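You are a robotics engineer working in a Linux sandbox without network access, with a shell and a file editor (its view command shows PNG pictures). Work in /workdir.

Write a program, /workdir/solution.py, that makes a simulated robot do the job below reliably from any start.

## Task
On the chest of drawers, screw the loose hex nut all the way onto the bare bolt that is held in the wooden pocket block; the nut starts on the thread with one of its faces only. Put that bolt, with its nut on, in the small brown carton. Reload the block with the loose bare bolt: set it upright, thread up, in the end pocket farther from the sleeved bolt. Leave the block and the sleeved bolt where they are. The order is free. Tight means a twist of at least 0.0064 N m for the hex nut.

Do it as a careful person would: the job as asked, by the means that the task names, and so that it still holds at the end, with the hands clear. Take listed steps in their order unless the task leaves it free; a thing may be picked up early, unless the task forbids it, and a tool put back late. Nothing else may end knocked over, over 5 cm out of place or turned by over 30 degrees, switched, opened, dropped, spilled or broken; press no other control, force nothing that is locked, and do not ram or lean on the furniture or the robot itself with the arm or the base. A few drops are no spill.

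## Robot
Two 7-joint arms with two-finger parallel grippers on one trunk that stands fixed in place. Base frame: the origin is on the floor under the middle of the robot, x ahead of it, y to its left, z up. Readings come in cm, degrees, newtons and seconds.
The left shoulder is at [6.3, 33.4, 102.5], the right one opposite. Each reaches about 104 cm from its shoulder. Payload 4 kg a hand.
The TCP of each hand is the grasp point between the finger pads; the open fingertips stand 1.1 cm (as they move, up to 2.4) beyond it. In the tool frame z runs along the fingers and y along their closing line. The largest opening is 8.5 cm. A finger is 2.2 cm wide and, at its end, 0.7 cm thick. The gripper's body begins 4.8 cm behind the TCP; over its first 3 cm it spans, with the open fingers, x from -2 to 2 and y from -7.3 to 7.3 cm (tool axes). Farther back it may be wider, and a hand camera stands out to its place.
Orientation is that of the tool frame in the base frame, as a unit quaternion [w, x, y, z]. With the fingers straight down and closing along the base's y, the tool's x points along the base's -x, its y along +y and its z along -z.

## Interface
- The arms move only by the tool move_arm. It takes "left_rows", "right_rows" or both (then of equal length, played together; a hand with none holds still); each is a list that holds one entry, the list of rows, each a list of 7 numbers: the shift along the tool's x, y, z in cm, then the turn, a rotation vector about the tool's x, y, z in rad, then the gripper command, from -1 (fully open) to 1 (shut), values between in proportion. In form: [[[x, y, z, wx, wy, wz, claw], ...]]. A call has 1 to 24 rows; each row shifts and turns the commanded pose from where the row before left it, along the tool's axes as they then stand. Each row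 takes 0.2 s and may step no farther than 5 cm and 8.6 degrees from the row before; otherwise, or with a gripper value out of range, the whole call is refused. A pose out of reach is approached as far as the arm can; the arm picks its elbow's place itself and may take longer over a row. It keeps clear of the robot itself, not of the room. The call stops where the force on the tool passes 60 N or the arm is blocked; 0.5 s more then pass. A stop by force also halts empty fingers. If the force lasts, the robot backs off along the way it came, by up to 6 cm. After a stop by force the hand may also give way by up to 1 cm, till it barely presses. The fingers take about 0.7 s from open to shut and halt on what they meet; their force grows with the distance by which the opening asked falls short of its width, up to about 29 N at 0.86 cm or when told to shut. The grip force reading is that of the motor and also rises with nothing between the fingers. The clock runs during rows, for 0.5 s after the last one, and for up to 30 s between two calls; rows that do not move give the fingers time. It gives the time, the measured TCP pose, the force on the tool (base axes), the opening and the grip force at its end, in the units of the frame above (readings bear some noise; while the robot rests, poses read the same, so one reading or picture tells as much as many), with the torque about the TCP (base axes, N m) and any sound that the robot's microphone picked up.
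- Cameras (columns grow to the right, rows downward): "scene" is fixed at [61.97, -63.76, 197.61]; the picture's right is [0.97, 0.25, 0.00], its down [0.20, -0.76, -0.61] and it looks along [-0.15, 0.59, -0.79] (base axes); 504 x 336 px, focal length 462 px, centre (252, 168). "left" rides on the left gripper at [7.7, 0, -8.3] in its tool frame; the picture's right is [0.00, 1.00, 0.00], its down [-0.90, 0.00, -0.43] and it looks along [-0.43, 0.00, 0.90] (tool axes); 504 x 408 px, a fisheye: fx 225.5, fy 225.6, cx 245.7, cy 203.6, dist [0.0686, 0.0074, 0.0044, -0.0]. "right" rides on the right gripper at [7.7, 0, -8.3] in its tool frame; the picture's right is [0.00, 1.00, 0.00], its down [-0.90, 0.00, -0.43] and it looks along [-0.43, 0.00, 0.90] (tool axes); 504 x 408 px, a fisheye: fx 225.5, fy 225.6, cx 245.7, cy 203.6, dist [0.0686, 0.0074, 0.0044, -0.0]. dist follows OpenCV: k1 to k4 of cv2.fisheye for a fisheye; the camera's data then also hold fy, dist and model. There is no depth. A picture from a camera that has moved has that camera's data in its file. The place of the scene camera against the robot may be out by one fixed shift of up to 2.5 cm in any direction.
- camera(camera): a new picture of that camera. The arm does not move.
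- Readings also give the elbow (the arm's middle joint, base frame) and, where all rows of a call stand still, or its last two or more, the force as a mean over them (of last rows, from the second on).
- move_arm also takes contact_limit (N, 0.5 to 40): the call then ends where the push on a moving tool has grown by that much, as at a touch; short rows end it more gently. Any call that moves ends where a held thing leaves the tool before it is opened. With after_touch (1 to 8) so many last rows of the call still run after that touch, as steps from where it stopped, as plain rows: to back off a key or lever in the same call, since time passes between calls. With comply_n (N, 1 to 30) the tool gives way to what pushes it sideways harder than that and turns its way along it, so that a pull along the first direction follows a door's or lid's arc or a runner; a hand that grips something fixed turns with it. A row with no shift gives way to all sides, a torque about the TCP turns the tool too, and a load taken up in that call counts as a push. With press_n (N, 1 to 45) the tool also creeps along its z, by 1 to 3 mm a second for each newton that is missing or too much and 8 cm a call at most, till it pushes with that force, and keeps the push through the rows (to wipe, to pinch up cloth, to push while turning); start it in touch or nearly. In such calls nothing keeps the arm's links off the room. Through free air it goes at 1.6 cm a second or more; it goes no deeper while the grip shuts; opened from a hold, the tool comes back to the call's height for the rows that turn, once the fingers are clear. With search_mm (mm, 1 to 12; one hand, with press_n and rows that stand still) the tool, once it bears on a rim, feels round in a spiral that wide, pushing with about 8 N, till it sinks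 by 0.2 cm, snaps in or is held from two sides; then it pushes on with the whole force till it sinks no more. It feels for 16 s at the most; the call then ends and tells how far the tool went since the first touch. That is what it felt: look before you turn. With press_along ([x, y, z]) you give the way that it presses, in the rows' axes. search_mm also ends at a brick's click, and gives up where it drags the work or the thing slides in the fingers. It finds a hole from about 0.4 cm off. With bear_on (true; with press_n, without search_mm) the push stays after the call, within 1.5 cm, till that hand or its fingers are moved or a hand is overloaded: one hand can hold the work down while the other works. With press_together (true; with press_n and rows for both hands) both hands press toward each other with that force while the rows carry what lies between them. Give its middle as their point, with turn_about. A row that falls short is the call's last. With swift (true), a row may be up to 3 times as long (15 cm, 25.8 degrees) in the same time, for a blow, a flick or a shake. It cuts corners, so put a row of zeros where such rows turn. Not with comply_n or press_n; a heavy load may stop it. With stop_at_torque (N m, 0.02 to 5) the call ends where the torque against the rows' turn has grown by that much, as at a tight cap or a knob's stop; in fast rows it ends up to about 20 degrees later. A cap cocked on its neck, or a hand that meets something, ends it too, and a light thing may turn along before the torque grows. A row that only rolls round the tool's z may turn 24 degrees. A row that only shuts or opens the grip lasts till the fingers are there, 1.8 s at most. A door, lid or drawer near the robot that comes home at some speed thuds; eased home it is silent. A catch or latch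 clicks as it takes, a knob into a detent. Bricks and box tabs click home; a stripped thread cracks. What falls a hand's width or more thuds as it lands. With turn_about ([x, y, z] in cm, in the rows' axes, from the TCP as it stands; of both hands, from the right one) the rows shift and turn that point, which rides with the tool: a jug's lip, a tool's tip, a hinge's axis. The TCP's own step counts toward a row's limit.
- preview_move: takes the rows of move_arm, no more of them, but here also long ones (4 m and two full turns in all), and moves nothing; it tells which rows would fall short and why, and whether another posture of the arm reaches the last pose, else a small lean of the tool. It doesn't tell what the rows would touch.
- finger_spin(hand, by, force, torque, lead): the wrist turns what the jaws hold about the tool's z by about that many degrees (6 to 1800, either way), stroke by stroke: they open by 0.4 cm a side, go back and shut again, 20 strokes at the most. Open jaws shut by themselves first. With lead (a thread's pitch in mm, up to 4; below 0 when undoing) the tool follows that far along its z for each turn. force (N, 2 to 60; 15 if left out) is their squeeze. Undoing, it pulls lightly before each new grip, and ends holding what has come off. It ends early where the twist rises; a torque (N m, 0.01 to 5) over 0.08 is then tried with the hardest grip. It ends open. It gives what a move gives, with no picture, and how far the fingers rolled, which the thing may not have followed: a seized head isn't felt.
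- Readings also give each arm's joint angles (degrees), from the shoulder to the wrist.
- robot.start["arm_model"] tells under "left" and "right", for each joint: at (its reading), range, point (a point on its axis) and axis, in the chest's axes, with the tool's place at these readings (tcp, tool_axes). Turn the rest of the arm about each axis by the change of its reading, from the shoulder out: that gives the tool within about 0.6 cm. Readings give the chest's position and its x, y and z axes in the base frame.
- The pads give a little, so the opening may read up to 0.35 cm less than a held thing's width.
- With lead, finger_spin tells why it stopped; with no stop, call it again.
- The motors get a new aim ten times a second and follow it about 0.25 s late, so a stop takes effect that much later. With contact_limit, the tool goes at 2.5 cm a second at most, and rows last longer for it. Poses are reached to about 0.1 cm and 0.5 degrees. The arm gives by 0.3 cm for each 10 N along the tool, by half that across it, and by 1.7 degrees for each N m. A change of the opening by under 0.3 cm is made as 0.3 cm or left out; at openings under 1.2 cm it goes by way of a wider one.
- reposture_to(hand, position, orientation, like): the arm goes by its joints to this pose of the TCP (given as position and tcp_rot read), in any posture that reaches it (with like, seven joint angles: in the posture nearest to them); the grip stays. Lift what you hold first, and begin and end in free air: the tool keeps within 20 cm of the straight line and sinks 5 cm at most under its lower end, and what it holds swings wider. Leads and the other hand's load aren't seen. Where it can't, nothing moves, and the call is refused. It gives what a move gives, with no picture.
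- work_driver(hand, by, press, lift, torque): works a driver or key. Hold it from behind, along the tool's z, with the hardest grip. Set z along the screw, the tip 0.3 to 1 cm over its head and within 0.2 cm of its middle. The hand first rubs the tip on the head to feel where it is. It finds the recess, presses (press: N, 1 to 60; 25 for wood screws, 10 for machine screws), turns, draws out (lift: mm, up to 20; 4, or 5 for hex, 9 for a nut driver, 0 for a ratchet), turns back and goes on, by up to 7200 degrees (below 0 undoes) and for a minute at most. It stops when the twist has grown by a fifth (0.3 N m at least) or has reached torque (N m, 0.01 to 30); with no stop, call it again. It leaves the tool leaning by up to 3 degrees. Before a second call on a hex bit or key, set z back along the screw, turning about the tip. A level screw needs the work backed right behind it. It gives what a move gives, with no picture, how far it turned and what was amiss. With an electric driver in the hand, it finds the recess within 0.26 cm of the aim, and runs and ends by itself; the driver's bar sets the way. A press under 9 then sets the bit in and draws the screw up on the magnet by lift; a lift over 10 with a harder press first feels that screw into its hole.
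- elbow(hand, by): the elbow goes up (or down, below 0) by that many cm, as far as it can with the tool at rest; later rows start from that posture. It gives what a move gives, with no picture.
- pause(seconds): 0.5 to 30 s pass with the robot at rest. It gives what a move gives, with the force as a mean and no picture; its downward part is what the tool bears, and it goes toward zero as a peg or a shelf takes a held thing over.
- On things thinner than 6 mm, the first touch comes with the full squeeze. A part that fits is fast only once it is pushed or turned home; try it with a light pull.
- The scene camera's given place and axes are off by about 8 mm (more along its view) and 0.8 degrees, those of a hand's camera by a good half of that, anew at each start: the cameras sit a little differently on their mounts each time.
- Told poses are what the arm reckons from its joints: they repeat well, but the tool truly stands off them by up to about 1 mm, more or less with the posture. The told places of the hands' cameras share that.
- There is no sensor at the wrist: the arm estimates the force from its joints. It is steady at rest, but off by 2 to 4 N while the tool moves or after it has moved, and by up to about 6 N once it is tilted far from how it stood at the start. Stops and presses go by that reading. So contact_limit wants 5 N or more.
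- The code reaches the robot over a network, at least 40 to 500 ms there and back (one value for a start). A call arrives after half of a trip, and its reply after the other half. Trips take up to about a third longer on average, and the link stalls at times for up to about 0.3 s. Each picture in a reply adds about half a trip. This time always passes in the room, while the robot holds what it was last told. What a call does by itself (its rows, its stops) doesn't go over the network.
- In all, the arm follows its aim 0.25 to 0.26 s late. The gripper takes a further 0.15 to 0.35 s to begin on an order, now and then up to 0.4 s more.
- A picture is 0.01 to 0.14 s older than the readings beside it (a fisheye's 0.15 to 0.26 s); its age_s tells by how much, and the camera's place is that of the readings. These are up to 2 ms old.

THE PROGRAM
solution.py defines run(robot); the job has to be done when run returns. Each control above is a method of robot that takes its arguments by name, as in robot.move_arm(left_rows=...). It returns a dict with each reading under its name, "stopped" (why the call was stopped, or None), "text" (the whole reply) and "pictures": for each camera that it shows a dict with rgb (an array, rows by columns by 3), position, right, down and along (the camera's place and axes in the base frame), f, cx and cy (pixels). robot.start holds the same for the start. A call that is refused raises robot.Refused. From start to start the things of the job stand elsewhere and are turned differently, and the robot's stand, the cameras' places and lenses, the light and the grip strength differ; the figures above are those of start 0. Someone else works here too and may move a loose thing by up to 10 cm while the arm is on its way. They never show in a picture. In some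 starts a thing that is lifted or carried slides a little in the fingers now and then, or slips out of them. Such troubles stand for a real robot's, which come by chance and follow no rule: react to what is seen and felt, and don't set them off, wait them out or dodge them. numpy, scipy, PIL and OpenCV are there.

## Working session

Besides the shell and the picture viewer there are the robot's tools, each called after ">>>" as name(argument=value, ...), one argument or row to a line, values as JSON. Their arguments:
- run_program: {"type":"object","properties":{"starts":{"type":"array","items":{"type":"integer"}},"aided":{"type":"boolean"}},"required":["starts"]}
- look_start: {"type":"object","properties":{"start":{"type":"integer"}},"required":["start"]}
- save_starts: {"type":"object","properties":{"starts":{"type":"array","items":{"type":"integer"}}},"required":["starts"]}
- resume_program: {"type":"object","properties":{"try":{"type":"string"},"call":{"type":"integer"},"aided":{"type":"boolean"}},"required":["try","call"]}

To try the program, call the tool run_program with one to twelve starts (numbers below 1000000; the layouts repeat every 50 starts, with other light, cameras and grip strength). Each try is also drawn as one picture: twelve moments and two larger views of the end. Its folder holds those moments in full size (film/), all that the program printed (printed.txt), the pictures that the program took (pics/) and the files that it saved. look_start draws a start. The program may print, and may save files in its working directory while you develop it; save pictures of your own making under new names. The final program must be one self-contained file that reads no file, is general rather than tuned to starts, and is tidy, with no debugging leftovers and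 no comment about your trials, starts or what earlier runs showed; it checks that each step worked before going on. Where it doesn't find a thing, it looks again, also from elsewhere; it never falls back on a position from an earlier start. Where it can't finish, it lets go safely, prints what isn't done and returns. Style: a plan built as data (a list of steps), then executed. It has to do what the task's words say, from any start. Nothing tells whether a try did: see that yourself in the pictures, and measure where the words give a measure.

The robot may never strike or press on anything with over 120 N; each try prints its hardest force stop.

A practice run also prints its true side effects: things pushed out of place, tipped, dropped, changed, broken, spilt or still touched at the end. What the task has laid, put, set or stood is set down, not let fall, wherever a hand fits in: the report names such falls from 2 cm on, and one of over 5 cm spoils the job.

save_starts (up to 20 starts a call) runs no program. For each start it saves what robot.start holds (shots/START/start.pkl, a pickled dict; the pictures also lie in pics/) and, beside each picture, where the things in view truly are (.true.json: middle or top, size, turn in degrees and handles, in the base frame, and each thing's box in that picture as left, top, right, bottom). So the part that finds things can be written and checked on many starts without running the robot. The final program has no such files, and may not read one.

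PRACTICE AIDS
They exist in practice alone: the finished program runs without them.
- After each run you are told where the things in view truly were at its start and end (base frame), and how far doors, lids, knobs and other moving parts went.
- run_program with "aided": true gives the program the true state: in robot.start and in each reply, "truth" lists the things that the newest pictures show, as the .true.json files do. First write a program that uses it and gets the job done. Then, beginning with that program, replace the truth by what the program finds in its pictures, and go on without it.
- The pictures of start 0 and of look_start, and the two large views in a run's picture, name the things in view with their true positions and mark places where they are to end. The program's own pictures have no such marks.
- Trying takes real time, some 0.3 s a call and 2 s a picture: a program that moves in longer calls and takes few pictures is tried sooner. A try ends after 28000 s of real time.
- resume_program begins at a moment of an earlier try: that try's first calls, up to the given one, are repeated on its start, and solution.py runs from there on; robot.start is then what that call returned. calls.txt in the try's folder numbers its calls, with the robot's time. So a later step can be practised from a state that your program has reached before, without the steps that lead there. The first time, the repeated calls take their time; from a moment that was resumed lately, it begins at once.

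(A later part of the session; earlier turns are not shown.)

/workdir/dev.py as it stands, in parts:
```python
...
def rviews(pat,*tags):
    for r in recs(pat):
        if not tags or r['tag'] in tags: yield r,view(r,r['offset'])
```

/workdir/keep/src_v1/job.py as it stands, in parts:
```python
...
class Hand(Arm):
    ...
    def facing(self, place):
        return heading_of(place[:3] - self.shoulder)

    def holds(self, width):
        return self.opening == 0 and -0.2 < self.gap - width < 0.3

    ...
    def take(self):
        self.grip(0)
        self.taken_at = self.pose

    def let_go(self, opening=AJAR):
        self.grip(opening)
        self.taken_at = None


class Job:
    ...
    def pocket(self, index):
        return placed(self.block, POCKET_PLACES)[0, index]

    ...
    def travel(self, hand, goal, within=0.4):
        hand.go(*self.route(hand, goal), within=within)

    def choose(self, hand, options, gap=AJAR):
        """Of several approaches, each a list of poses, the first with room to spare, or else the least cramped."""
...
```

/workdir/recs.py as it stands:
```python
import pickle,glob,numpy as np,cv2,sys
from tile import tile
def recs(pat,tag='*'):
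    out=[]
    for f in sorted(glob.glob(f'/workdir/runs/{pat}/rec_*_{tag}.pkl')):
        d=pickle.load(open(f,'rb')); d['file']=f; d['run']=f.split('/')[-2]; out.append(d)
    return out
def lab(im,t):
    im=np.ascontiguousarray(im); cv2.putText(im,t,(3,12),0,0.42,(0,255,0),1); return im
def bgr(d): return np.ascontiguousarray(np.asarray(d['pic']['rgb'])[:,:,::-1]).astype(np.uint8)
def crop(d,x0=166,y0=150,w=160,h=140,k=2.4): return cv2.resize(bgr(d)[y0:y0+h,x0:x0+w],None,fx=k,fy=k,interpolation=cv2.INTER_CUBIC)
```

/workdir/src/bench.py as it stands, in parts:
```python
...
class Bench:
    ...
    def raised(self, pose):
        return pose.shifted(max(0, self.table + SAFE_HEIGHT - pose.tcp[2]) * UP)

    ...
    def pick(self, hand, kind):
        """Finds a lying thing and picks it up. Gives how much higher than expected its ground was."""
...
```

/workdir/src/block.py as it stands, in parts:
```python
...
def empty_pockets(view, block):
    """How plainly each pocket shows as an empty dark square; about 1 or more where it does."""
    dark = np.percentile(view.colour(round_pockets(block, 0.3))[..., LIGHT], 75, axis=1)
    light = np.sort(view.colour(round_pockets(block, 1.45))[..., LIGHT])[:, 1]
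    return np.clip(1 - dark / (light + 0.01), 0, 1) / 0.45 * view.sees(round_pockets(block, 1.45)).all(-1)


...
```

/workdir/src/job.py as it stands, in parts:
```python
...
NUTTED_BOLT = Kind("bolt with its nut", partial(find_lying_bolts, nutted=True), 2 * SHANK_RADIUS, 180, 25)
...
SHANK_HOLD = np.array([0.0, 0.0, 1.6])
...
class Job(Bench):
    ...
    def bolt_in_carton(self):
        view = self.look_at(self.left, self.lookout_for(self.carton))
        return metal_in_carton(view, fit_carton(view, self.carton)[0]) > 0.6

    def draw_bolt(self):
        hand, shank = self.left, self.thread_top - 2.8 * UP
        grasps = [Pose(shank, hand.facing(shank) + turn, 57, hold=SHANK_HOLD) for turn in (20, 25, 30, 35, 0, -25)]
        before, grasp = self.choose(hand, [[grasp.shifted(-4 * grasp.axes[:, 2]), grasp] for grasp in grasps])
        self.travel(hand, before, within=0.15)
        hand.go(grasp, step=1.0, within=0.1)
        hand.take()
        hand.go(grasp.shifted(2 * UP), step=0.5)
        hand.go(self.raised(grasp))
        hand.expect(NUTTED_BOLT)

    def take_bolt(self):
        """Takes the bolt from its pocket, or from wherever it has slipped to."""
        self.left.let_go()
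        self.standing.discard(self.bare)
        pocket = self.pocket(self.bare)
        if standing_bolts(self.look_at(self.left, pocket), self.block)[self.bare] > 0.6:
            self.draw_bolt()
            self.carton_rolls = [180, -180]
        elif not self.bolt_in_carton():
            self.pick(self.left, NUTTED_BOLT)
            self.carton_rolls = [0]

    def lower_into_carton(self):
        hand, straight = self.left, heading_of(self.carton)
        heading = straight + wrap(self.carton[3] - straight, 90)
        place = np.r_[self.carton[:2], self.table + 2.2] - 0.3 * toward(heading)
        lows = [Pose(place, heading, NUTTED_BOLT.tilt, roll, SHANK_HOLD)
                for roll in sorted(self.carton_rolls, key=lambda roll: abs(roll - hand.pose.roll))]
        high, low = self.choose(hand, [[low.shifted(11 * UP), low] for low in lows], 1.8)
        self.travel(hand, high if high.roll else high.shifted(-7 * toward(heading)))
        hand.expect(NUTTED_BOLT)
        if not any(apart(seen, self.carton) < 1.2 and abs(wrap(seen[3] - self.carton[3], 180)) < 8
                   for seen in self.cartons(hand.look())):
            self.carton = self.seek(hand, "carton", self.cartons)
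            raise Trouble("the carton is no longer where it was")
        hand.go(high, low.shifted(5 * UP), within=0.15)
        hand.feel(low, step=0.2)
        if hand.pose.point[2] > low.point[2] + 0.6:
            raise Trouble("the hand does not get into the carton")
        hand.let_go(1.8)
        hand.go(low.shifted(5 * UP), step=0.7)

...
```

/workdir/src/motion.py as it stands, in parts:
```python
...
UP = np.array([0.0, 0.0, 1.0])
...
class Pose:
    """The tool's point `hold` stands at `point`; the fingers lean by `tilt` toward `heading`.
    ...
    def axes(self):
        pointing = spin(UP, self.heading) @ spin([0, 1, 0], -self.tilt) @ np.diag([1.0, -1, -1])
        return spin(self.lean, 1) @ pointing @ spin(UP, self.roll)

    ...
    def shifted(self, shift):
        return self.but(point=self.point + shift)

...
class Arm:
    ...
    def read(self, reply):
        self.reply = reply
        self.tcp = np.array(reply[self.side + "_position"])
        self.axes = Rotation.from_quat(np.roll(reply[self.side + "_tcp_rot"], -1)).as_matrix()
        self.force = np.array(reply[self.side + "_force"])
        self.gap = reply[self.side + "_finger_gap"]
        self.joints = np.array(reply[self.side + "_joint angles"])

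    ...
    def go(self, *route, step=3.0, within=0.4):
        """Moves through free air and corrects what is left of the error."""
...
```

```bash
cd /workdir && cat src/view.py src/block.py src/nut.py src/things.py
```

```text
from src.motion import *

LIGHT, PINK, WARM = range(3)


def fingertip(gap):
    """How far the fingertips stand beyond the TCP."""
    return np.sqrt(5.715 ** 2 - ((gap - 1.3) / 2) ** 2) - 3.335


def finger_parts(gap):
    """Convex pieces of the two fingers, each as its corners in the tool frame."""
    half, tip = gap / 2, fingertip(gap)
    outlines = [(1.1, [(half, tip), (half + 0.7, tip), (half + 1.25, tip - 0.7), (half + 1.25, tip - 3.75),
                       (half, tip - 3.75)]),
                (1.4, [(half + 0.2, tip - 3.5), (half + 1.6, tip - 3.5), (half + 3.0, tip - 4.4),
                       (half + 3.0, tip - 5.4), (half + 0.2, tip - 5.4)]),
                (2.0, [(half, tip - 4.8), (half + 3.0, tip - 4.8), (7.0, -6.5), (7.0, -8.0), (0.5, -8.0), (0.5, -6.5)])]
    return [np.array([(x, side * y, z) for x in (-width, width) for y, z in outline])
            for width, outline in outlines for side in (-1, 1)]


def grid(*ranges):
    """All combinations of the given values, one per row."""
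    return np.stack(np.meshgrid(*ranges, indexing="ij"), -1).reshape(-1, len(ranges))


def steps(reach, step):
    return np.arange(-reach, reach + step / 2, step)


def climb(score, start, step, halvings=3):
    """Pattern search for the best parameters; `score` rates many rows of parameters at once."""
    best, step = np.array(start, float), np.array(step, float)
    pattern = grid(*[[0, -1, 1]] * len(best))
    for _ in range(60):
        scores = score(best + pattern * step)
        index = int(np.argmax(scores))
        best = best + pattern[index] * step
        if index == 0:
            step, halvings = step / 2, halvings - 1
            if halvings < 0:
                break
    return best, float(scores[index])


def search(score, start, reach, step, halvings=3):
    """A grid search round `start`, refined by climbing."""
    trials = np.array(start) + grid(*[steps(r, s) for r, s in zip(reach, step)])
    scores = np.concatenate([score(part) for part in np.array_split(trials, len(trials) // 4000 + 1)])
    return climb(score, trials[np.argmax(scores)], np.array(step) / 2, halvings)


class View:
    """One picture of a hand's camera, as lightness, pinkness and warmth, scaled so that wood is (1, 0, 0)."""

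    def __init__(self, picture, arm, offset):
        self.lens = picture
        self.axes = np.array([picture[key] for key in ("right", "down", "along")])
        self.tcp, self.tool, self.gap = arm.tcp, arm.axes, arm.gap
        self.place = picture["position"] + self.tool @ offset
        rgb = cv2.GaussianBlur(picture["rgb"].astype(np.float32), (0, 0), 0.6)
        warmth = (rgb[..., 0] - rgb[..., 2]) / (rgb.sum(-1) + 150)
        wood = np.median(rgb[warmth >= 0.6 * np.percentile(warmth, 93)], axis=0)
        red, green, blue = cv2.split(rgb / wood)
        self.image = cv2.merge([(red + green + blue) / 3, (red + blue) / 2 - green, red - blue])
        self.free = np.zeros(red.shape, np.float32)
        cv2.circle(self.free, (int(picture["cx"]), int(picture["cy"])), 262, 1.0, -1)
        for part in finger_parts(self.gap):
            cv2.fillConvexPoly(self.free, cv2.convexHull(self.pixels(self.from_tool(part)).astype(np.int32)), 0.0)

    def from_tool(self, points):
        return self.tcp + points @ self.tool.T

    def pixels(self, points):
        x, y, z = np.moveaxis((points - self.place) @ self.axes.T, -1, 0)
        radius = np.hypot(x, y) + 1e-9
        angle = np.arctan2(radius, z)
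        scale = angle * np.polyval([*self.lens["dist"][::-1], 1], angle ** 2) / radius
        return np.stack([self.lens["cx"] + self.lens["f"] * x * scale, self.lens["cy"] + self.lens["fy"] * y * scale], -1)

    def rays(self, pixels):
        lens = self.lens
        matrix = np.array([[lens["f"], 0, lens["cx"]], [0, lens["fy"], lens["cy"]], [0, 0, 1]])
        flat = cv2.fisheye.undistortPoints(np.reshape(pixels, (-1, 1, 2)).astype(float), matrix, lens["dist"])[:, 0]
        return np.c_[flat, np.ones(len(flat))] @ self.axes

    def read(self, image, pixels):
        flat = pixels.reshape(-1, pixels.shape[-2], 2).astype(np.float32)
        values = cv2.remap(image, flat, None, cv2.INTER_LINEAR, borderMode=cv2.BORDER_CONSTANT)
        return values.reshape(pixels.shape[:-1] + image.shape[2:])

    def colour(self, points):
        return self.read(self.image, self.pixels(points))

    def sees(self, points):
        """Which points are in the picture and not behind the fingers."""
        return self.read(self.free, self.pixels(points)) > 0.99

    def both_sides(self, points, outward, width):
        """The colours `width` pixels outside and inside an outline."""
        middle = self.pixels(points)
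        along = self.pixels(points + 0.05 * outward) - middle
        along *= width / (np.linalg.norm(along, axis=-1, keepdims=True) + 1e-9)
        return self.read(self.image, middle + along), self.read(self.image, middle - along)


def pad_outline(gap):
    """Points on the pads' edges as the hand's camera sees them, with the way out of the pad at each."""
    half, tip, points, outward = gap / 2, fingertip(gap), [], []
    edges = [((0.95, half + 0.1, tip - 0.15), (0.95, half + 0.6, tip - 0.15), (0, 0, 1), 8),
             ((0.8, half, tip - 0.15), (-0.8, half, tip - 0.15), (0, -1, 0), 8),
             ((-1.1, half, tip - 0.4), (-1.1, half, tip - 3.0), (0, -1, 0), 8),
             ((1.1, half + 0.7, tip - 0.2), (1.1, half + 0.7, tip - 0.6), (0, 1, 0), 4)]
    for side in ([1, 1, 1], [1, -1, 1]):
        for start, end, normal, count in edges:
            points += list(np.linspace(start, end, count) * side)
            outward += [np.multiply(normal, side)] * count
    return np.array(points), np.array(outward)


def camera_offset(views):
    """Where the camera truly sits against its told place (tool axes), from the finger pads in its pictures."""
    def score(offsets, width=1.0):
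        total = 0
        for view in views:
            points, outward = pad_outline(view.gap)
            outside, inside = view.both_sides(view.from_tool(points - offsets[:, None]), outward @ view.tool.T, width)
            total += np.tanh((outside - inside)[..., LIGHT] / 0.6).mean(-1) / len(views)
        return total

    rough, _ = search(lambda offsets: score(offsets, 2.0), np.zeros(3), [1.2] * 3, [0.15] * 3, 0)
    return climb(score, rough, [0.06] * 3)[0]


class Map:
    """A picture redrawn from above onto a level plane, round the point below the camera."""

    def __init__(self, view, level, cell, reach=30.0):
        across = steps(reach, cell)
        self.cell = cell
        self.points = grid(view.place[0] + across, view.place[1] + across, [level]).reshape(len(across), -1, 3)
        pixels = view.pixels(self.points)
        self.image, self.seen = view.read(view.image, pixels), (view.read(view.free, pixels) > 0.99).astype(np.uint8)

    def ring(self, inner, outer):
        across = steps(np.ceil(outer / self.cell) * self.cell, self.cell)
        distance = np.hypot(across[:, None], across)
        return ((distance >= inner) & (distance <= outer)).astype(np.uint8)

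    def mean(self, shape):
        return cv2.filter2D(self.image, -1, shape / shape.sum())

    def clear(self, radius):
        """Where all within the radius is in view."""
        return cv2.erode(self.seen, self.ring(0, radius))

    def peaks(self, scores, least, spacing, count=5):
        """The best few places that score at least so much and lie apart."""
        scores, found = scores.copy(), []
        while len(found) < count and scores.max() >= least:
            found.append(self.points[np.unravel_index(scores.argmax(), scores.shape)])
            scores[np.linalg.norm(self.points - found[-1], axis=-1) < spacing] = -np.inf
        return found
from src.view import *

POCKETS, POCKET_PITCH, POCKET_SIDE, POCKET_DEPTH = 6, 5.0, 1.3, 1.2
BLOCK_SIZE = np.array([32.0, 7.0, 2.4])
BOLT_LENGTH, SHANK_RADIUS, FOOT_RADIUS = 6.5, 0.4, 0.6
BOLT_RISE = BOLT_LENGTH - POCKET_DEPTH


def placed(poses, points):
    """Points of a thing at several poses (x, y, z, yaw), shaped poses by points by 3."""
    poses = np.atleast_2d(poses)
    cos, sin = np.cos(np.radians(poses[:, 3:4])), np.sin(np.radians(poses[:, 3:4]))
    x, y, z = np.transpose(points)
    return np.stack([x * cos - y * sin, x * sin + y * cos, z + 0 * cos], -1) + poses[:, None, :3]


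def polygon(corners, count, z=0.0):
    """Points along the sides of a level anticlockwise polygon and the way out of it at each."""
    corners = np.c_[corners, np.full(len(corners), z)]
    sides = np.roll(corners, -1, 0) - corners
    share = (np.arange(count) + 1) / (count + 1)
    points = corners[:, None] + sides[:, None] * share[:, None]
    outward = np.cross(sides, UP) / np.linalg.norm(sides, axis=1, keepdims=True)
    return points.reshape(-1, 3), np.repeat(outward, count, 0)


def rectangle(length, width, count, z=0.0):
    return polygon(np.array([(1, -1), (1, 1), (-1, 1), (-1, -1)]) * [length / 2, width / 2], count, z)


def ring(radius, count=16, z=0.0):
    angles = np.arange(count) * 2 * np.pi / count
    return np.c_[radius * np.cos(angles), radius * np.sin(angles), np.full(count, z)]


def outline_colours(view, poses, points, outward, width):
    """The colours outside and inside a thing's outline at each of several poses."""
    return view.both_sides(placed(poses, points), placed(poses * [0, 0, 0, 1], outward), width)


def outline_step(view, poses, points, outward, width):
    return np.subtract(*outline_colours(view, poses, points, outward, width))


POCKET_PLACES = np.outer(np.arange(POCKETS) - (POCKETS - 1) / 2, [POCKET_PITCH, 0, 0])


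def round_pockets(block, radius, z=0.0):
    """A ring of points round each pocket's axis, at height z over the block."""
    return placed(block, (POCKET_PLACES[:, None] + ring(radius, 16, z)).reshape(-1, 3)).reshape(POCKETS, -1, 3)


def empty_pockets(view, block):
    """How plainly each pocket shows as an empty dark square; about 1 or more where it does."""
    dark = np.percentile(view.colour(round_pockets(block, 0.3))[..., LIGHT], 75, axis=1)
    light = np.sort(view.colour(round_pockets(block, 1.45))[..., LIGHT])[:, 1]
    return np.clip(1 - dark / (light + 0.01), 0, 1) / 0.45 * view.sees(round_pockets(block, 1.45)).all(-1)


def standing_bolts(view, block):
    """How plainly a pink thread stands over each pocket; about 1 or more where one does."""
    thread, around = (view.colour(round_pockets(block, radius, BOLT_RISE - 0.5))[..., PINK] for radius in (0.25, 2.0))
    return (thread.max(-1) - np.median(around, axis=-1)) / 0.08


def sleeves(view, block):
    """How much warmer than its background the shank over each pocket is: a sleeve is, a bare shank is not."""
    shank, around = (view.colour(round_pockets(block, radius, 2.0))[..., WARM] for radius in (0.15, 2.0))
    return shank.mean(-1) - np.median(around, axis=-1)


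def fit_block(view, block, level=None):
    """Refines the pose of the block's top on its empty pockets. `level` fixes its height."""
    used = empty_pockets(view, block) > 0.9
    if used.sum() < 2:
        return None
    points, outward = rectangle(POCKET_SIDE, POCKET_SIDE, 3)
    points, outward = (POCKET_PLACES[used][:, None] + points).reshape(-1, 3), np.tile(outward, (used.sum(), 1))
    middle = placed(block, [POCKET_PLACES[used].mean(0)])[0, 0]
    points = points - POCKET_PLACES[used].mean(0)
    sight = (middle - view.place) / (middle - view.place)[2]

    def poses(rows):
        rise = rows[:, 3:] if level is None else level - middle[2]
        return np.c_[middle + rows[:, :3] * [1, 1, 0] + rise * sight, block[3] + rows[:, 2]]

    best = np.zeros(4 if level is None else 3)
    for width, step in ((2.0, 0.1), (1.0, 0.04)):
        best, _ = climb(lambda rows: outline_step(view, poses(rows), points, outward, width)[..., LIGHT].mean(-1),
                        best, step * np.array([1, 1, 5, 2])[:len(best)], 2)
    pose = poses(best[None])
    return np.r_[placed(pose, [-POCKET_PLACES[used].mean(0)])[0, 0], pose[0, 3]]


def dark_spots(view):
    """Small dark spots on wood: the way to each per cm of drop, and its width on the same scale."""
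    light = view.image[..., LIGHT]
    darkness = 1 - light / (cv2.medianBlur(cv2.convertScaleAbs(light, alpha=100), 41) / 100 + 0.02)
    _, _, stats, centres = cv2.connectedComponentsWithStats((darkness > 0.36).astype(np.uint8))
    keep = (stats[:, 4] >= 5) & (stats[:, 2:4].max(1) < 40) & (view.read(view.free, centres[None])[0] > 0.99)
    centres, areas = centres[keep], stats[keep, 4]
    if not len(centres):
        return np.zeros((0, 3)), np.zeros(0)
    rays = np.array([view.rays(centres + shift) for shift in ([0, 0], [1, 0], [0, 1])])
    steep = rays[0, :, 2] < -0.3 * np.linalg.norm(rays[0], axis=1)
    ways = rays[:, steep] / -rays[:, steep, 2:]
    return ways[0], np.sqrt(areas[steep] * np.abs(np.cross(ways[1] - ways[0], ways[2] - ways[0])[:, 2]))


def pocket_rows(view):
    """Block poses that put three or more dark spots on pockets."""
    ways, widths = dark_spots(view)
    found = []
    for first, second in zip(*np.triu_indices(len(ways), 1)):
        pitch = ways[second] - ways[first]
        drop = POCKET_PITCH / (np.linalg.norm(pitch) + 1e-9)
        fits = np.abs(widths * drop / POCKET_SIDE - 0.95) < 0.45
        if not (8 < drop < 60 and fits[first] and fits[second]):
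            continue
        slots = np.round((ways - ways[first]) @ pitch / (pitch @ pitch))
        miss = np.linalg.norm(ways - ways[first] - np.outer(slots, pitch), axis=1) * drop
        near = fits & (miss < 0.35 + 0.15 * np.abs(slots - 0.5)) & (np.abs(slots - 0.5) < POCKETS - 1)
        if len(set(slots[near])) < 3 or np.ptp(slots[near]) >= POCKETS:
            continue
        pitch, origin = np.polyfit(slots[near], ways[near], 1)
        drop = POCKET_PITCH / np.linalg.norm(pitch)
        for end in np.arange(slots[near].max() - POCKETS + 1, slots[near].min() + 1):
            found.append(np.r_[view.place + drop * (origin + (end + (POCKETS - 1) / 2) * pitch), heading_of(pitch)])
    return found


def find_block(view):
    """The pose of the block's top, if each of its pockets shows either empty or with a bolt."""
    def evidence(block):
        return np.maximum(empty_pockets(view, block), standing_bolts(view, block)).clip(0, 1)

    rows = pocket_rows(view)
    block = fit_block(view, max(rows, key=lambda row: evidence(row).sum())) if rows else None
    return block if block is not None and evidence(block).min() > 0.7 else None


def read_block(view):
    """The block's pose, with pocket 0 at the end farther from the sleeved bolt, and the two bolts' pockets."""
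    block = find_block(view)
    if block is None:
        return None
    filled = np.flatnonzero(standing_bolts(view, block) > 0.6)
    warmth = sleeves(view, block)[filled]
    if len(filled) != 2 or np.ptp(warmth) < 0.08:
        return None
    bare, sleeved = filled[np.argsort(warmth)]
    if sleeved < POCKETS / 2:
        return block + [0, 0, 0, 180], POCKETS - 1 - bare, POCKETS - 1 - sleeved
    return block, bare, sleeved


def fit_pocket(view, pocket, yaw):
    """The middle of one empty pocket near a place, and how plainly its rim shows, up to 1."""
    rim, outward = rectangle(POCKET_SIDE, POCKET_SIDE, 4)

    def score(places):
        poses = np.c_[places, np.tile([pocket[2], yaw], (len(places), 1))]
        return np.tanh(outline_step(view, poses, rim, outward, 1.2)[..., LIGHT] / 0.6).mean(-1)

    place, plain = search(score, pocket[:2], [1.0, 1.0], [0.1, 0.1])
    return np.r_[place, pocket[2]], plain
from src.block import *

NUT_FLATS, NUT_HEIGHT, NUT_HOLE, THREAD_PITCH = 1.36, 0.65, 0.68, 0.125
DARK_INSIDE, LIGHT_INSIDE, PINK_INSIDE = [4.0, 0, 0], [-4.0, 0, 0], [0, -12.5, 0]


def nut_candidates(view, level):
    """Places on a level that look like the nut, best first: a greenish disc with a dark middle on an even ground."""
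    plane = Map(view, level + NUT_HEIGHT, 0.12)
    hole, face, disc, ground = (plane.mean(plane.ring(*radii)) for radii in ((0, 0.2), (0.45, 0.7), (0, 0.7), (0, 0.4)))
    around = plane.ring(1.45, 1.6)
    lightest = cv2.dilate(ground[..., LIGHT], around) + 0.05
    cues = [(cv2.erode(disc[..., PINK], around) - disc[..., PINK]) / 0.025,
            (1 - hole[..., LIGHT] / (face[..., LIGHT] + 0.05)) / 0.3,
            (cv2.erode(ground[..., LIGHT], around) / lightest - 0.4) / 0.3,
            (face[..., LIGHT] / lightest - 0.3) / 0.3]
    return plane.peaks(np.min(cues, axis=0) * plane.clear(1.6), 0.6, 2.0)


def fit_disc(view, centre, radius, reach, contrast):
    """Centres a level circle on a colour step, weighted by `contrast`. Gives its middle and the step, up to 1."""
    rim = ring(radius)

    def score(places):
        poses = np.c_[places, np.tile([centre[2], 0], (len(places), 1))]
        return np.tanh(outline_step(view, poses, rim, rim / radius, 1.5) @ contrast).mean(-1)

    place, step = search(score, centre[:2], [reach, reach], [0.1, 0.1])
    return np.r_[place, centre[2]], step


def unlikeness(colours, ground):
    return np.linalg.norm((colours - ground) * [0.5, 15, 3], axis=-1)


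def nut_corner(view, top):
    """The heading of one of the nut's corners, from the sixfold ripple in the colours round it."""
    rim = ring(0.76, 72)
    ripple = unlikeness(view.colour(top + rim), np.median(view.colour(top + ring(1.05, 72)), axis=0))
    return np.degrees(np.angle(np.fft.ifft(ripple)[6])) / 6


def find_nuts(view, level):
    """Poses of the top of a nut that lies on a level, a corner along their x, best first."""
    fits = [fit_disc(view, place, NUT_HOLE / 2, 0.4, DARK_INSIDE) for place in nut_candidates(view, level)]
    return [np.r_[top, nut_corner(view, top)] for top, plain in fits if plain > 0.7]
from src.nut import *

CARTON_SIZE = np.array([13.0, 9.5, 5.0])


def saturation(colours):
    return colours[..., WARM] / (colours[..., LIGHT] + 0.1)


def fit_carton(view, centre):
    """The pose of the carton's rim near a place, and how plainly its rim and floor edges show, up to 1."""
    rim, outward = rectangle(*CARTON_SIZE[:2] - 0.15, 7)
    points, outward = np.r_[rim, rim - CARTON_SIZE[2] * UP], np.r_[outward, outward]
    weights = np.repeat([2 / 3, 1 / 3], len(rim)) / len(rim)

    def score(rows, width):
        outside, inside = outline_colours(view, np.insert(rows, 2, centre[2], axis=1), points, outward, width)
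        edge = np.abs(np.log((outside[..., LIGHT] + 0.1) / (inside[..., LIGHT] + 0.1))) / 0.15
        browner = (saturation(inside) - saturation(outside)).clip(0) / 0.05
        return np.tanh((edge + browner) / width) @ weights

    rough, _ = search(lambda rows: score(rows, 1.6), np.r_[centre[:2], 0], [3.5, 3.5, 90], [0.35, 0.35, 4], 1)
    best, plain = climb(lambda rows: score(rows, 1.0), rough, [0.1, 0.1, 1], 1)
    return np.insert(best, 2, centre[2]), plain


def find_cartons(view, table):
    """Poses of the carton's rim round dark brown patches, best first."""
    plane = Map(view, table + CARTON_SIZE[2], 0.4, 40.0)
    patch = plane.mean(plane.ring(0, 4.0))
    likeness = np.minimum(saturation(patch) / 0.06, (0.9 - patch[..., LIGHT]) / 0.15) * plane.clear(2.0)
    fits = [fit_carton(view, place) for place in plane.peaks(likeness, 0.3, 6.0, 3)]
    return [pose for pose, plain in sorted(fits, key=lambda fit: -fit[1]) if plain > 0.66]


def metal_in_carton(view, carton):
    """The area of the carton's floor that is covered by something less brown than card."""
    floor = placed(carton, grid(steps(4.5, 0.1), steps(3.5, 0.1), [0.7 - CARTON_SIZE[2]]))[0]
    brown = saturation(view.colour(floor))[view.sees(floor)]
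    return (brown < np.median(brown) - 0.08).sum() * 0.1 ** 2


def lying_bolt_cues(view, poses):
    """Rates poses of a lying bolt, its cone along their x: a green ridge that ends, a warmer thread, a pink tip."""
    stations = np.r_[np.linspace(0.3, 2.9, 8), 3.7, -0.4, -0.8, -2.3, -2.6, -2.9]
    points = grid(stations, [-1.0, -0.18, 0.18, 1.0], [0])
    colours = view.colour(placed(poses, points)).reshape(len(poses), len(stations), 4, 3)
    ridge, sides = colours[:, :, 1:3].mean(2), colours[:, :, [0, 3], PINK]
    green = np.tanh((sides.min(-1) - ridge[..., PINK]) / 0.04)
    return np.array([green[:, :8].mean(-1),
                     np.tanh((ridge[:, 11:, PINK] - sides[:, :8].mean((1, 2))[:, None]) / 0.06).mean(-1),
                     np.tanh((ridge[:, 11:, PINK] - sides[:, 11:].mean(-1)) / 0.06).mean(-1),
                     green[:, 7] - green[:, 8],
                     np.tanh((ridge[:, 9, WARM] - ridge[:, 0, WARM]) / 0.3)])


def has_nut(view, bolt):
    """Whether a lying bolt is as green at its thread's end as a nut makes it."""
    end, ground = (view.colour(placed(bolt, grid([-3.2, -3.0], across, [0.3]))[0])[:, PINK]
                   for across in ([-0.45, -0.2, 0.2, 0.45], [-1.3, 1.3]))
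    return end.mean() < np.median(ground) - 0.01


def find_lying_bolts(view, level, nutted):
    """Poses of bolts with or without a nut that lie on a level, best first."""
    plane = Map(view, level + 0.5, 0.2)
    green = (plane.mean(plane.ring(1.2, 1.6)) - plane.mean(plane.ring(0, 0.5)))[..., PINK]
    woody = np.abs(plane.mean(plane.ring(0, 1.6))[..., PINK]) < 0.03
    fits = []
    for place in plane.peaks(green * woody * plane.clear(0.8), 0.012, 2.5, 12):
        def poses(rows):
            turned = np.radians(rows[:, 2])
            shift = (rows[:, 0] + 1j * rows[:, 1]) * np.exp(1j * turned)
            return np.c_[place + np.c_[shift.real, shift.imag, 0 * turned], rows[:, 2]]

        best, plain = search(lambda rows: [1, 0.4, 0.3, 0.15, 0.15] @ lying_bolt_cues(view, poses(rows)),
                             [-1.6, 0, 0], [1.5, 0.2, 180], [0.3, 0.2, 5])
        if (lying_bolt_cues(view, poses(best[None]))[:3, 0] > [0.5, 0.45, 0.1]).all():
            fits.append((poses(best[None])[0], plain))
    return [pose for pose, _ in sorted(fits, key=lambda fit: -fit[1]) if has_nut(view, pose) == nutted]


def fit_foot(view, guess):
    """The middle of an upright bolt's foot on the level of the guess, from its near rim and the cone's sides."""
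    heading = heading_of(view.place - guess)
    rim = np.array([toward(angle) for angle in steps(60, 15)])
    flanks = np.array([(0, side * (FOOT_RADIUS - z / 9), z) for side in (-1, 1) for z in np.linspace(0.15, 1.6, 6)])
    points, outward = np.r_[FOOT_RADIUS * rim - 0.07 * UP, flanks], np.r_[rim - UP, np.sign(flanks) * [0, 1, 0]]

    def poses(rows):
        return np.c_[guess + rows @ [toward(heading), toward(heading + 90)], np.full(len(rows), heading)]

    def score(rows):
        edge = np.tanh(np.linalg.norm(outline_step(view, poses(rows), points, outward, 1.2) * [6, 10, 5], axis=-1))
        return edge[:, :len(rim)].mean(-1) + edge[:, len(rim):].mean(-1)

    return poses(search(score, [0, 0], [1.0, 0.2], [0.1, 0.05])[0][None])[0, :3]
```

```bash
cd /workdir && cat build.py mk.py inj.py tail.py t12.py sh.py summ2.py; sed -n 1,80p dev.py
```

```text
import sys,re
parts=[open('/workdir/src/head.py').read()]
for n in ('motion','view','block','nut','things','bench','job'):
    s=open(f'/workdir/src/{n}.py').read()
    parts.append(re.sub(r'^from src\.\w+ import \*\n+','',s))
out=parts[0].rstrip('\n')+'\n'+'\n\n'.join(p.rstrip('\n')+'\n' for p in parts[1:])
if len(sys.argv)>1: out+='\n\n'+open(f'/workdir/{sys.argv[1]}').read()
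open('/workdir/solution.py','w').write(out); compile(out,'solution.py','exec'); print(len(out.split('\n')),'lines')
import sys,subprocess
modes=eval(sys.argv[1])
open('/workdir/tail_i.py','w').write(open('/workdir/tail.py').read()+f'\nMODES={modes!r}\n'+open('/workdir/inj.py').read())
subprocess.run(['python','/workdir/build.py','tail_i.py']); print(list(modes))

# ---- practice only: mishaps caused on purpose
import os as _os
_start=int(_os.getcwd().split('start')[-1]); _rng=np.random.default_rng(_start); _mode=MODES[_start]
print('MODE',_mode)
def _short_screw(job):
    for d in (0,.04): job.turn_nut(d,8)
def _swap(goal,action):
    i=[s.goal for s in PLAN].index(goal); PLAN[i]=_timed(replace(PLAN[i],action=action))
def _once(goal,pre,orig):
    done=[]
    def act(job):
        if not done: done.append(1); print('  INJECT',_mode); pre(job); print('  INJECTED')
        orig(job)
    _swap(goal,act)
def _drop(hand,job,u,v,z):
    p=hand.pose; job.travel(hand,p.but(point=np.r_[job.spot(u,v)[:2],job.table+z],heading=hand.facing(job.spot(u,v))+_rng.uniform(-20,20),hold=np.zeros(3)))
    hand.grip(2.0); hand.grip(0)
def _lay(job,kind,u,v,turn):
    h=job.right; t=job.seek(h,kind.name,partial(job.lying,kind)); g=job.choose(h,job.approaches(h,t,min(kind.period,180),[20,0],180))[-1]
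    job.travel(h,g.shifted(3.2*UP)); job.pinch(h,g); job.set_down(h,job.approach(job.spot(u,v),g.heading+turn,g.tilt)[-1]); job.back_off()
if not _mode.startswith('full'): _swap('screw the nut home',_short_screw)
_m=_mode.split(); _a=[float(x) for x in _m[1:]]
if _m[0]=='nutdrop': _once('start the nut on the bare bolt',lambda j:_drop(j.right,j,*_a),Job.start_nut)
if _m[0]=='flip': _once('start the nut on the bare bolt',lambda j:j.turn_nut_over(),Job.start_nut)
if _m[0]=='nutlay': _once('pick up the nut',lambda j:_lay(j,NUT,*_a),Job.pick_nut)
if _m[0]=='boltdrop': _once('lay the bolt in the carton',lambda j:_drop(j.left,j,*_a),Job.lay_bolt)
if _m[0]=='loosedrop': _once('stand the loose bolt in the end pocket',lambda j:_drop(j.right,j,*_a),Job.stand_bolt)
if _m[0]=='looselay': _once('pick up the loose bolt',lambda j:_lay(j,LOOSE_BOLT,*_a),Job.pick_loose_bolt)
if _m[0] in('nutdrop','flip','nutlay'): del PLAN[5:-1]
if _m[0]=='boltdrop': del PLAN[8:-1]
import sys as _sys, pickle as _pickle, time as _time, traceback as _tb
np.set_printoptions(precision=2,suppress=True,linewidth=220)
_S=dict(n=0,T={},t0=_time.time(),clock=0,calls=0)
def _caller(k=2):
    f=_sys._getframe(k); out=[]
    while f:
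        if f.f_code.co_qualname.startswith(('Job.','Bench.')) and '<' not in f.f_code.co_qualname: out.append(f.f_code.co_name)
        f=f.f_back
    return out
def _note(r):
    T=_S['T']; seen=set()
    for t in r.get('truth') or []:
        n=t['name']
        if 'centre' not in t: continue
        if n=='cone bolt':
            c=np.array(t['centre'])
            if 'B' in T and 'L' in T:
                n=min('BL',key=lambda k:np.linalg.norm(c-T[k]['centre']))
                j=_S['job']
                for h,k in ((j.left,'B'),(j.right,'L')):
                    if h.holds(LOOSE_BOLT) and np.linalg.norm(c-h.tcp)<5: n=k
            else: n='B' if t['tilt']<45 else 'L'
        o=T.get(n)
        if o and np.linalg.norm(np.array(o['centre'])-t['centre'])>0.25: print('   *',n,'->',t['centre'],t.get('yaw'),t.get('tilt'))
        T[n]=t
def _look2(self):
    r=self.robot.camera(camera=self.side); v=View(r['pictures'][self.side],self,self.offset); _note(r); c=_caller(); tag=c[-1]+('-'+c[-2] if len(c)>1 else '')
    _pickle.dump(dict(pic=r['pictures'][self.side],truth=r.get('truth'),known=dict(_S['T']),tcp=self.tcp,axes=self.axes,gap=self.gap,side=self.side,tag=tag,offset=self.offset,block=_S['job'].block,carton=_S['job'].carton),open(f"rec_{_S['n']:03d}_{tag}.pkl",'wb'))
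    print(f"  look {_S['n']} {tag} tcp={self.tcp} gap={self.gap}"); _S['n']+=1
    return v
Hand.look=_look2
def _fmt(x):
    if isinstance(x,(list,tuple)): return '('+' '.join(map(_fmt,x))+')'
    if isinstance(x,(float,np.floating)): return f'{x:.2f}'
    if isinstance(x,Pose): return f'P{x.point} h{x.heading:.0f} t{x.tilt:.0f} r{x.roll:.0f}'
    return str(x)
def _spy(owner,name,always=False):
    f=owner[name] if isinstance(owner,dict) else getattr(owner,name)
    def g(*a,**k):
        r=f(*a,**k)
        if always or _sys._getframe(1).f_code.co_qualname.startswith(('Job.','Bench.')): print('   ',name,_fmt(r[-1:] if name=='choose' else r))
        return r
    if isinstance(owner,dict): owner[name]=g
    else: setattr(owner,name,g)
for _n in 'read_block find_block camera_offset fit_disc find_cartons metal_in_carton standing_bolts fit_foot fit_pocket'.split(): _spy(globals(),_n)
for _n in 'nut_has_caught nut_descent foot_in_hand poke lean_in choose lying'.split(): _spy(Job,_n,True)
_feel=Arm.feel
def _feel2(self,goal,*a,**k):
    r=_feel(self,goal,*a,**k); print(f"    feel {r} at={self.at(goal.hold)} goal={goal.point} F={self.force} gap={self.gap}"); return r
Arm.feel=_feel2
_read=Arm.read
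def _read2(self,r):
    g=getattr(self,'gap',None); _read(self,r); _S['clock']=r['clock']; _S['calls']+=1
    odd=[l[:200] for l in r['text'].split('\n') if l and not l.startswith(('left_','right_','chest','clock','right joints','left joints')) and 'changed by as much' not in l]
    if odd and not r.get('pictures'): print('    !',_caller()[:1],odd)
    if g is not None and self.opening==0 and g<1.7 and abs(g-self.gap)>.1: print('    ! gap',g,'->',self.gap,_caller()[:1])
Arm.read=_read2
def _timed(step):
    def act(job):
        _S['job']=job; print(f"== {step.goal} t={_S['clock']} real={_time.time()-_S['t0']:.0f} calls={_S['calls']}"); step.action(job)
    return replace(step,action=act)
PLAN[:]=[_timed(s) for s in PLAN]
_run=run
def run(robot):
    out=_sys.stdout; _sys.stdout=open('log.txt','w',buffering=1)
    try: _run(robot)
    except Exception: print(_tb.format_exc())
    print('end t=',_S['clock']); _sys.stdout=out
    L=open('log.txt').read().split('\n')
    print('\n'.join(l[:160] for l in L if l.startswith(('Could','Not done','The job','Traceback'))))
from dev import *
from src.job import *
np.set_printoptions(precision=3,suppress=True,linewidth=200)
R=collections.defaultdict(list)
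for r,v in rviews('022*','pick_loose_bolt','pick_loose_bolt-seek','measure_pocket','measure_block-look_from','find_carton-calibrate'):
    B=r['block']; n=B[:3]-15*toward(135)-10.5*toward(45)
    f=[p for p in find_lying_bolts(v,95.,False) if apart(p,n)<1.5]; g=find_lying_bolts(v,95.,True)
    R[r['tag']].append([len(f)>0,len(g)>0])
    if r['tag']=='find_carton-calibrate': R['standing'].append([standing_bolts(v,B)[0],empty_pockets(v,B)[0]])
for k,a in R.items(): a=np.array(a,float); print(k,len(a),a.mean(0),a.min(0),a.max(0))
import sys
from dev import *
ims=[]
for a in sys.argv[1:]:
    run,ns=a.split(':')
    for n in ns.split(','):
        f=glob.glob(f'/workdir/runs/{run}/rec_{int(n):03d}_*.pkl')[0]; r=pickle.load(open(f,'rb')); ims.append(lab(bgr(r),f"{run} {n} {r['tag']}"))
cv2.imwrite('v/a.png',tile(ims,min(3,len(ims))))
import sys,glob,re,numpy as np
for f in sorted(glob.glob(f'/workdir/runs/{sys.argv[1]}/log.txt')):
    L=open(f).read().split('\n'); step=''; o=[]; 
    for l in L:
        t=l.strip(); w=t.split(' ')
        if t.startswith('=='): step=t[3:]
        elif w[0]=='fit_disc': o.append(t.split()[-1].rstrip(')'))
        elif w[0]=='fit_pocket': o.append('p'+t.split()[-1].rstrip(')'))
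        elif w[0]=='nut_descent': o.append('d'+w[1])
        elif w[0]=='metal_in_carton': o.append('m'+w[1])
        elif w[0]=='foot_in_hand': o.append('foot'+re.sub(r'\s+',' ',t[12:]))
        elif w[0] in('poke','lean_in','nut_has_caught'): o.append(w[0][0].upper()+w[1][0].lower())
        elif w[0] in('!','Could','Not','Traceback'): o.append('\n     '+t[:170]+'\n    ')
    print(f.split('/')[-2][4:],'looks',sum('look ' in l for l in L),' '.join(o))
from recs import *
from src.view import *
from types import SimpleNamespace as NS
import collections,time
def view(r,off=np.zeros(3)): return View(r['pic'],NS(tcp=r['tcp'],axes=r['axes'],gap=r['gap']),off)
def draw(im,v,P,k=1,o=(0,0),c=(0,255,0)):
    for u in v.pixels(np.asarray(P,float).reshape(-1,3)):
        cv2.circle(im,(int(((u[0]-o[0]+.5)*k-.5)*16),int(((u[1]-o[1]+.5)*k-.5)*16)),12,c,-1,cv2.LINE_AA,4)
    return im
def byrun(pat):
    G=collections.defaultdict(list)
    for r in recs(pat): G[r['run']].append(r)
    return G
def trueblock(r):
    c=np.array(r['known']['pocket block']['centre'],float); k=np.round((c[:2]-[52.33,1.43])/3.5355); return np.r_[k*3.5355+[52.33,1.43],97.4,135]
_off={}
def offs(run,side,G):
    import os
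    global _off
    if not _off and os.path.exists('/workdir/offs.pkl'): _off=pickle.load(open('/workdir/offs.pkl','rb'))
    if (run,side) not in _off:
        rs=[r for r in G[run] if r['side']==side and r['tag'] in ('survey','nut_low','shank_near','nut_hover')][:2]
        _off[run,side]=camera_offset([view(r) for r in rs]); pickle.dump(_off,open('/workdir/offs.pkl','wb'))
    return _off[run,side]
def views(pat,*tags,side=None):
    G=byrun(pat)
    for run,R in G.items():
        for r in R:
            if r['tag'] in tags and side in (None,r['side']): yield r,view(r,offs(run,r['side'],G))
def ortho(v,c,half,res=.05,h=0):
    a=steps(half[0],res); b=steps(half[1],res)
    P=np.array(c)+a[None,:,None]*toward(h-90)-b[:,None,None]*toward(h)
    return P
def rgbmap(v,P): return np.ascontiguousarray(v.read(np.asarray(v.lens['rgb']),v.pixels(P))[:,:,::-1])
def chan(I):
    f=lambda x:cv2.cvtColor(np.clip(x,0,255).astype(np.uint8),cv2.COLOR_GRAY2BGR)
    return [f(I[...,0]*128),f(128+I[...,1]*700),f(128+I[...,2]*300)]
def rviews(pat,*tags):
    for r in recs(pat):
        if not tags or r['tag'] in tags: yield r,view(r,r['offset'])
```

```bash
cd /workdir && cat > t13.py <<'EOF'
from dev import *
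from src.job import *
np.set_printoptions(precision=2,suppress=True,linewidth=200)
for r,v in rviews('022*'):
    if r['side']=='left' and r['tag'].startswith(('find_carton-calibrate','find_carton-seek')) and r['gap']<4:
        print(r['run'],r['tag'],r['offset'],empty_pockets(v,r['block']))
EOF
python t13.py
```

```text
022_start200 find_carton-calibrate [0. 0. 0.] [0.14 0.24 0.41 0.   0.   0.  ]
022_start200 find_carton-seek [ 0.07 -0.11  1.22] [0.64 1.51 1.37 0.32 1.85 1.95]
022_start201 find_carton-calibrate [0. 0. 0.] [0.42 1.42 1.17 0.   0.   0.  ]
022_start201 find_carton-seek [ 0.34  0.12 -0.7 ] [0.   0.64 0.9  0.58 1.69 1.81]
022_start202 find_carton-calibrate [0. 0. 0.] [0. 0. 0. 0. 0. 0.]
022_start202 find_carton-seek [-0.8   0.19  1.28] [0.37 1.26 1.42 0.41 1.63 1.9 ]
022_start203 find_carton-calibrate [0. 0. 0.] [0. 0. 0. 0. 0. 0.]
022_start203 find_carton-seek [ 0.4   0.49 -1.  ] [0.   0.19 0.51 0.21 1.2  1.44]
022_start205 find_carton-calibrate [0. 0. 0.] [0.   0.5  0.71 0.   0.   0.  ]
022_start205 find_carton-seek [ 0.27 -0.02 -0.11] [0.   0.   0.   0.11 0.68 1.25]
022_start206 find_carton-calibrate [0. 0. 0.] [0. 0. 0. 0. 0. 0.]
022_start206 find_carton-seek [-0.46  0.08 -0.46] [0.42 0.72 0.99 0.75 1.43 1.72]
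022_start207 find_carton-calibrate [0. 0. 0.] [0.   0.   0.   0.   0.   0.74]
022_start207 find_carton-seek [-0.6  -0.11  0.25] [0.67 1.39 1.69 0.62 0.   0.  ]
022_start208 find_carton-calibrate [0. 0. 0.] [0.   0.17 0.   0.28 0.   0.  ]
022_start208 find_carton-seek [-0.35 -0.4   0.07] [0.62 0.82 1.09 0.79 1.47 1.82]
022_start209 find_carton-calibrate [0. 0. 0.] [0. 0. 0. 0. 0. 0.]
022_start209 find_carton-seek [-0.11  0.38  0.04] [0.   0.27 0.5  0.25 1.63 1.83]
022_start210 find_carton-calibrate [0. 0. 0.] [0. 0. 0. 0. 0. 0.]
022_start210 find_carton-seek [ 0.66  0.17 -0.92] [0.51 0.76 0.97 0.16 1.31 1.39]
022_start211 find_carton-calibrate [0. 0. 0.] [0. 0. 0. 0. 0. 0.]
022_start211 find_carton-seek [-0.07  0.28 -0.28] [0.04 0.61 0.61 0.04 1.1  1.26]
022_start212 find_carton-calibrate [0. 0. 0.] [0. 0. 0. 0. 0. 0.]
022_start212 find_carton-seek [-0.44  0.14 -0.15] [0.3  0.84 1.05 0.56 1.56 1.54]
```

```bash
cd /workdir && python - <<'EOF'
p='src/job.py'; s=open(p).read()
old=s[s.index("    def draw_bolt(self):"):s.index("    def lower_into_carton(self):")]
new='''    def draw_bolt(self):
        """Grips the shank under the nut and lifts it out of the pocket. Tells whether the bolt came along."""
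        hand, shank = self.left, self.thread_top - 2.8 * UP
        grasps = [Pose(shank, hand.facing(shank) + turn, 57, hold=SHANK_HOLD) for turn in (20, 25, 30, 35, 0, -25)]
        before, grasp = self.choose(hand, [[grasp.shifted(-4 * grasp.axes[:, 2]), grasp] for grasp in grasps])
        hand.let_go()
        self.travel(hand, before, within=0.15)
        hand.go(grasp, step=1.0, within=0.1)
        hand.take()
        hand.go(grasp.shifted(2 * UP), step=0.5)
        hand.go(self.raised(grasp))
        return hand.holds(NUTTED_BOLT)

    def take_bolt(self):
        """Takes the bolt from its pocket, or else from wherever it has slipped to."""
        self.standing.discard(self.bare)
        if self.draw_bolt():
            self.carton_rolls = [180, -180]
        elif not self.bolt_in_carton():
            self.pick(self.left, NUTTED_BOLT)
            self.carton_rolls = [0]

'''
s=s.replace(old,new); open(p,'w').write(s)
EOF
python mk.py "{313:'full',314:'flip',317:'nutdrop -8 6 14',320:'nutlay -6 4.8 0',323:'boltdrop 0 9 14',325:'boltdrop -9 4 14',329:'loosedrop -8 -6 14',331:'looselay -10 -8 140'}"
```

```text
1382 lines
[313, 314, 317, 320, 323, 325, 329, 331]
```

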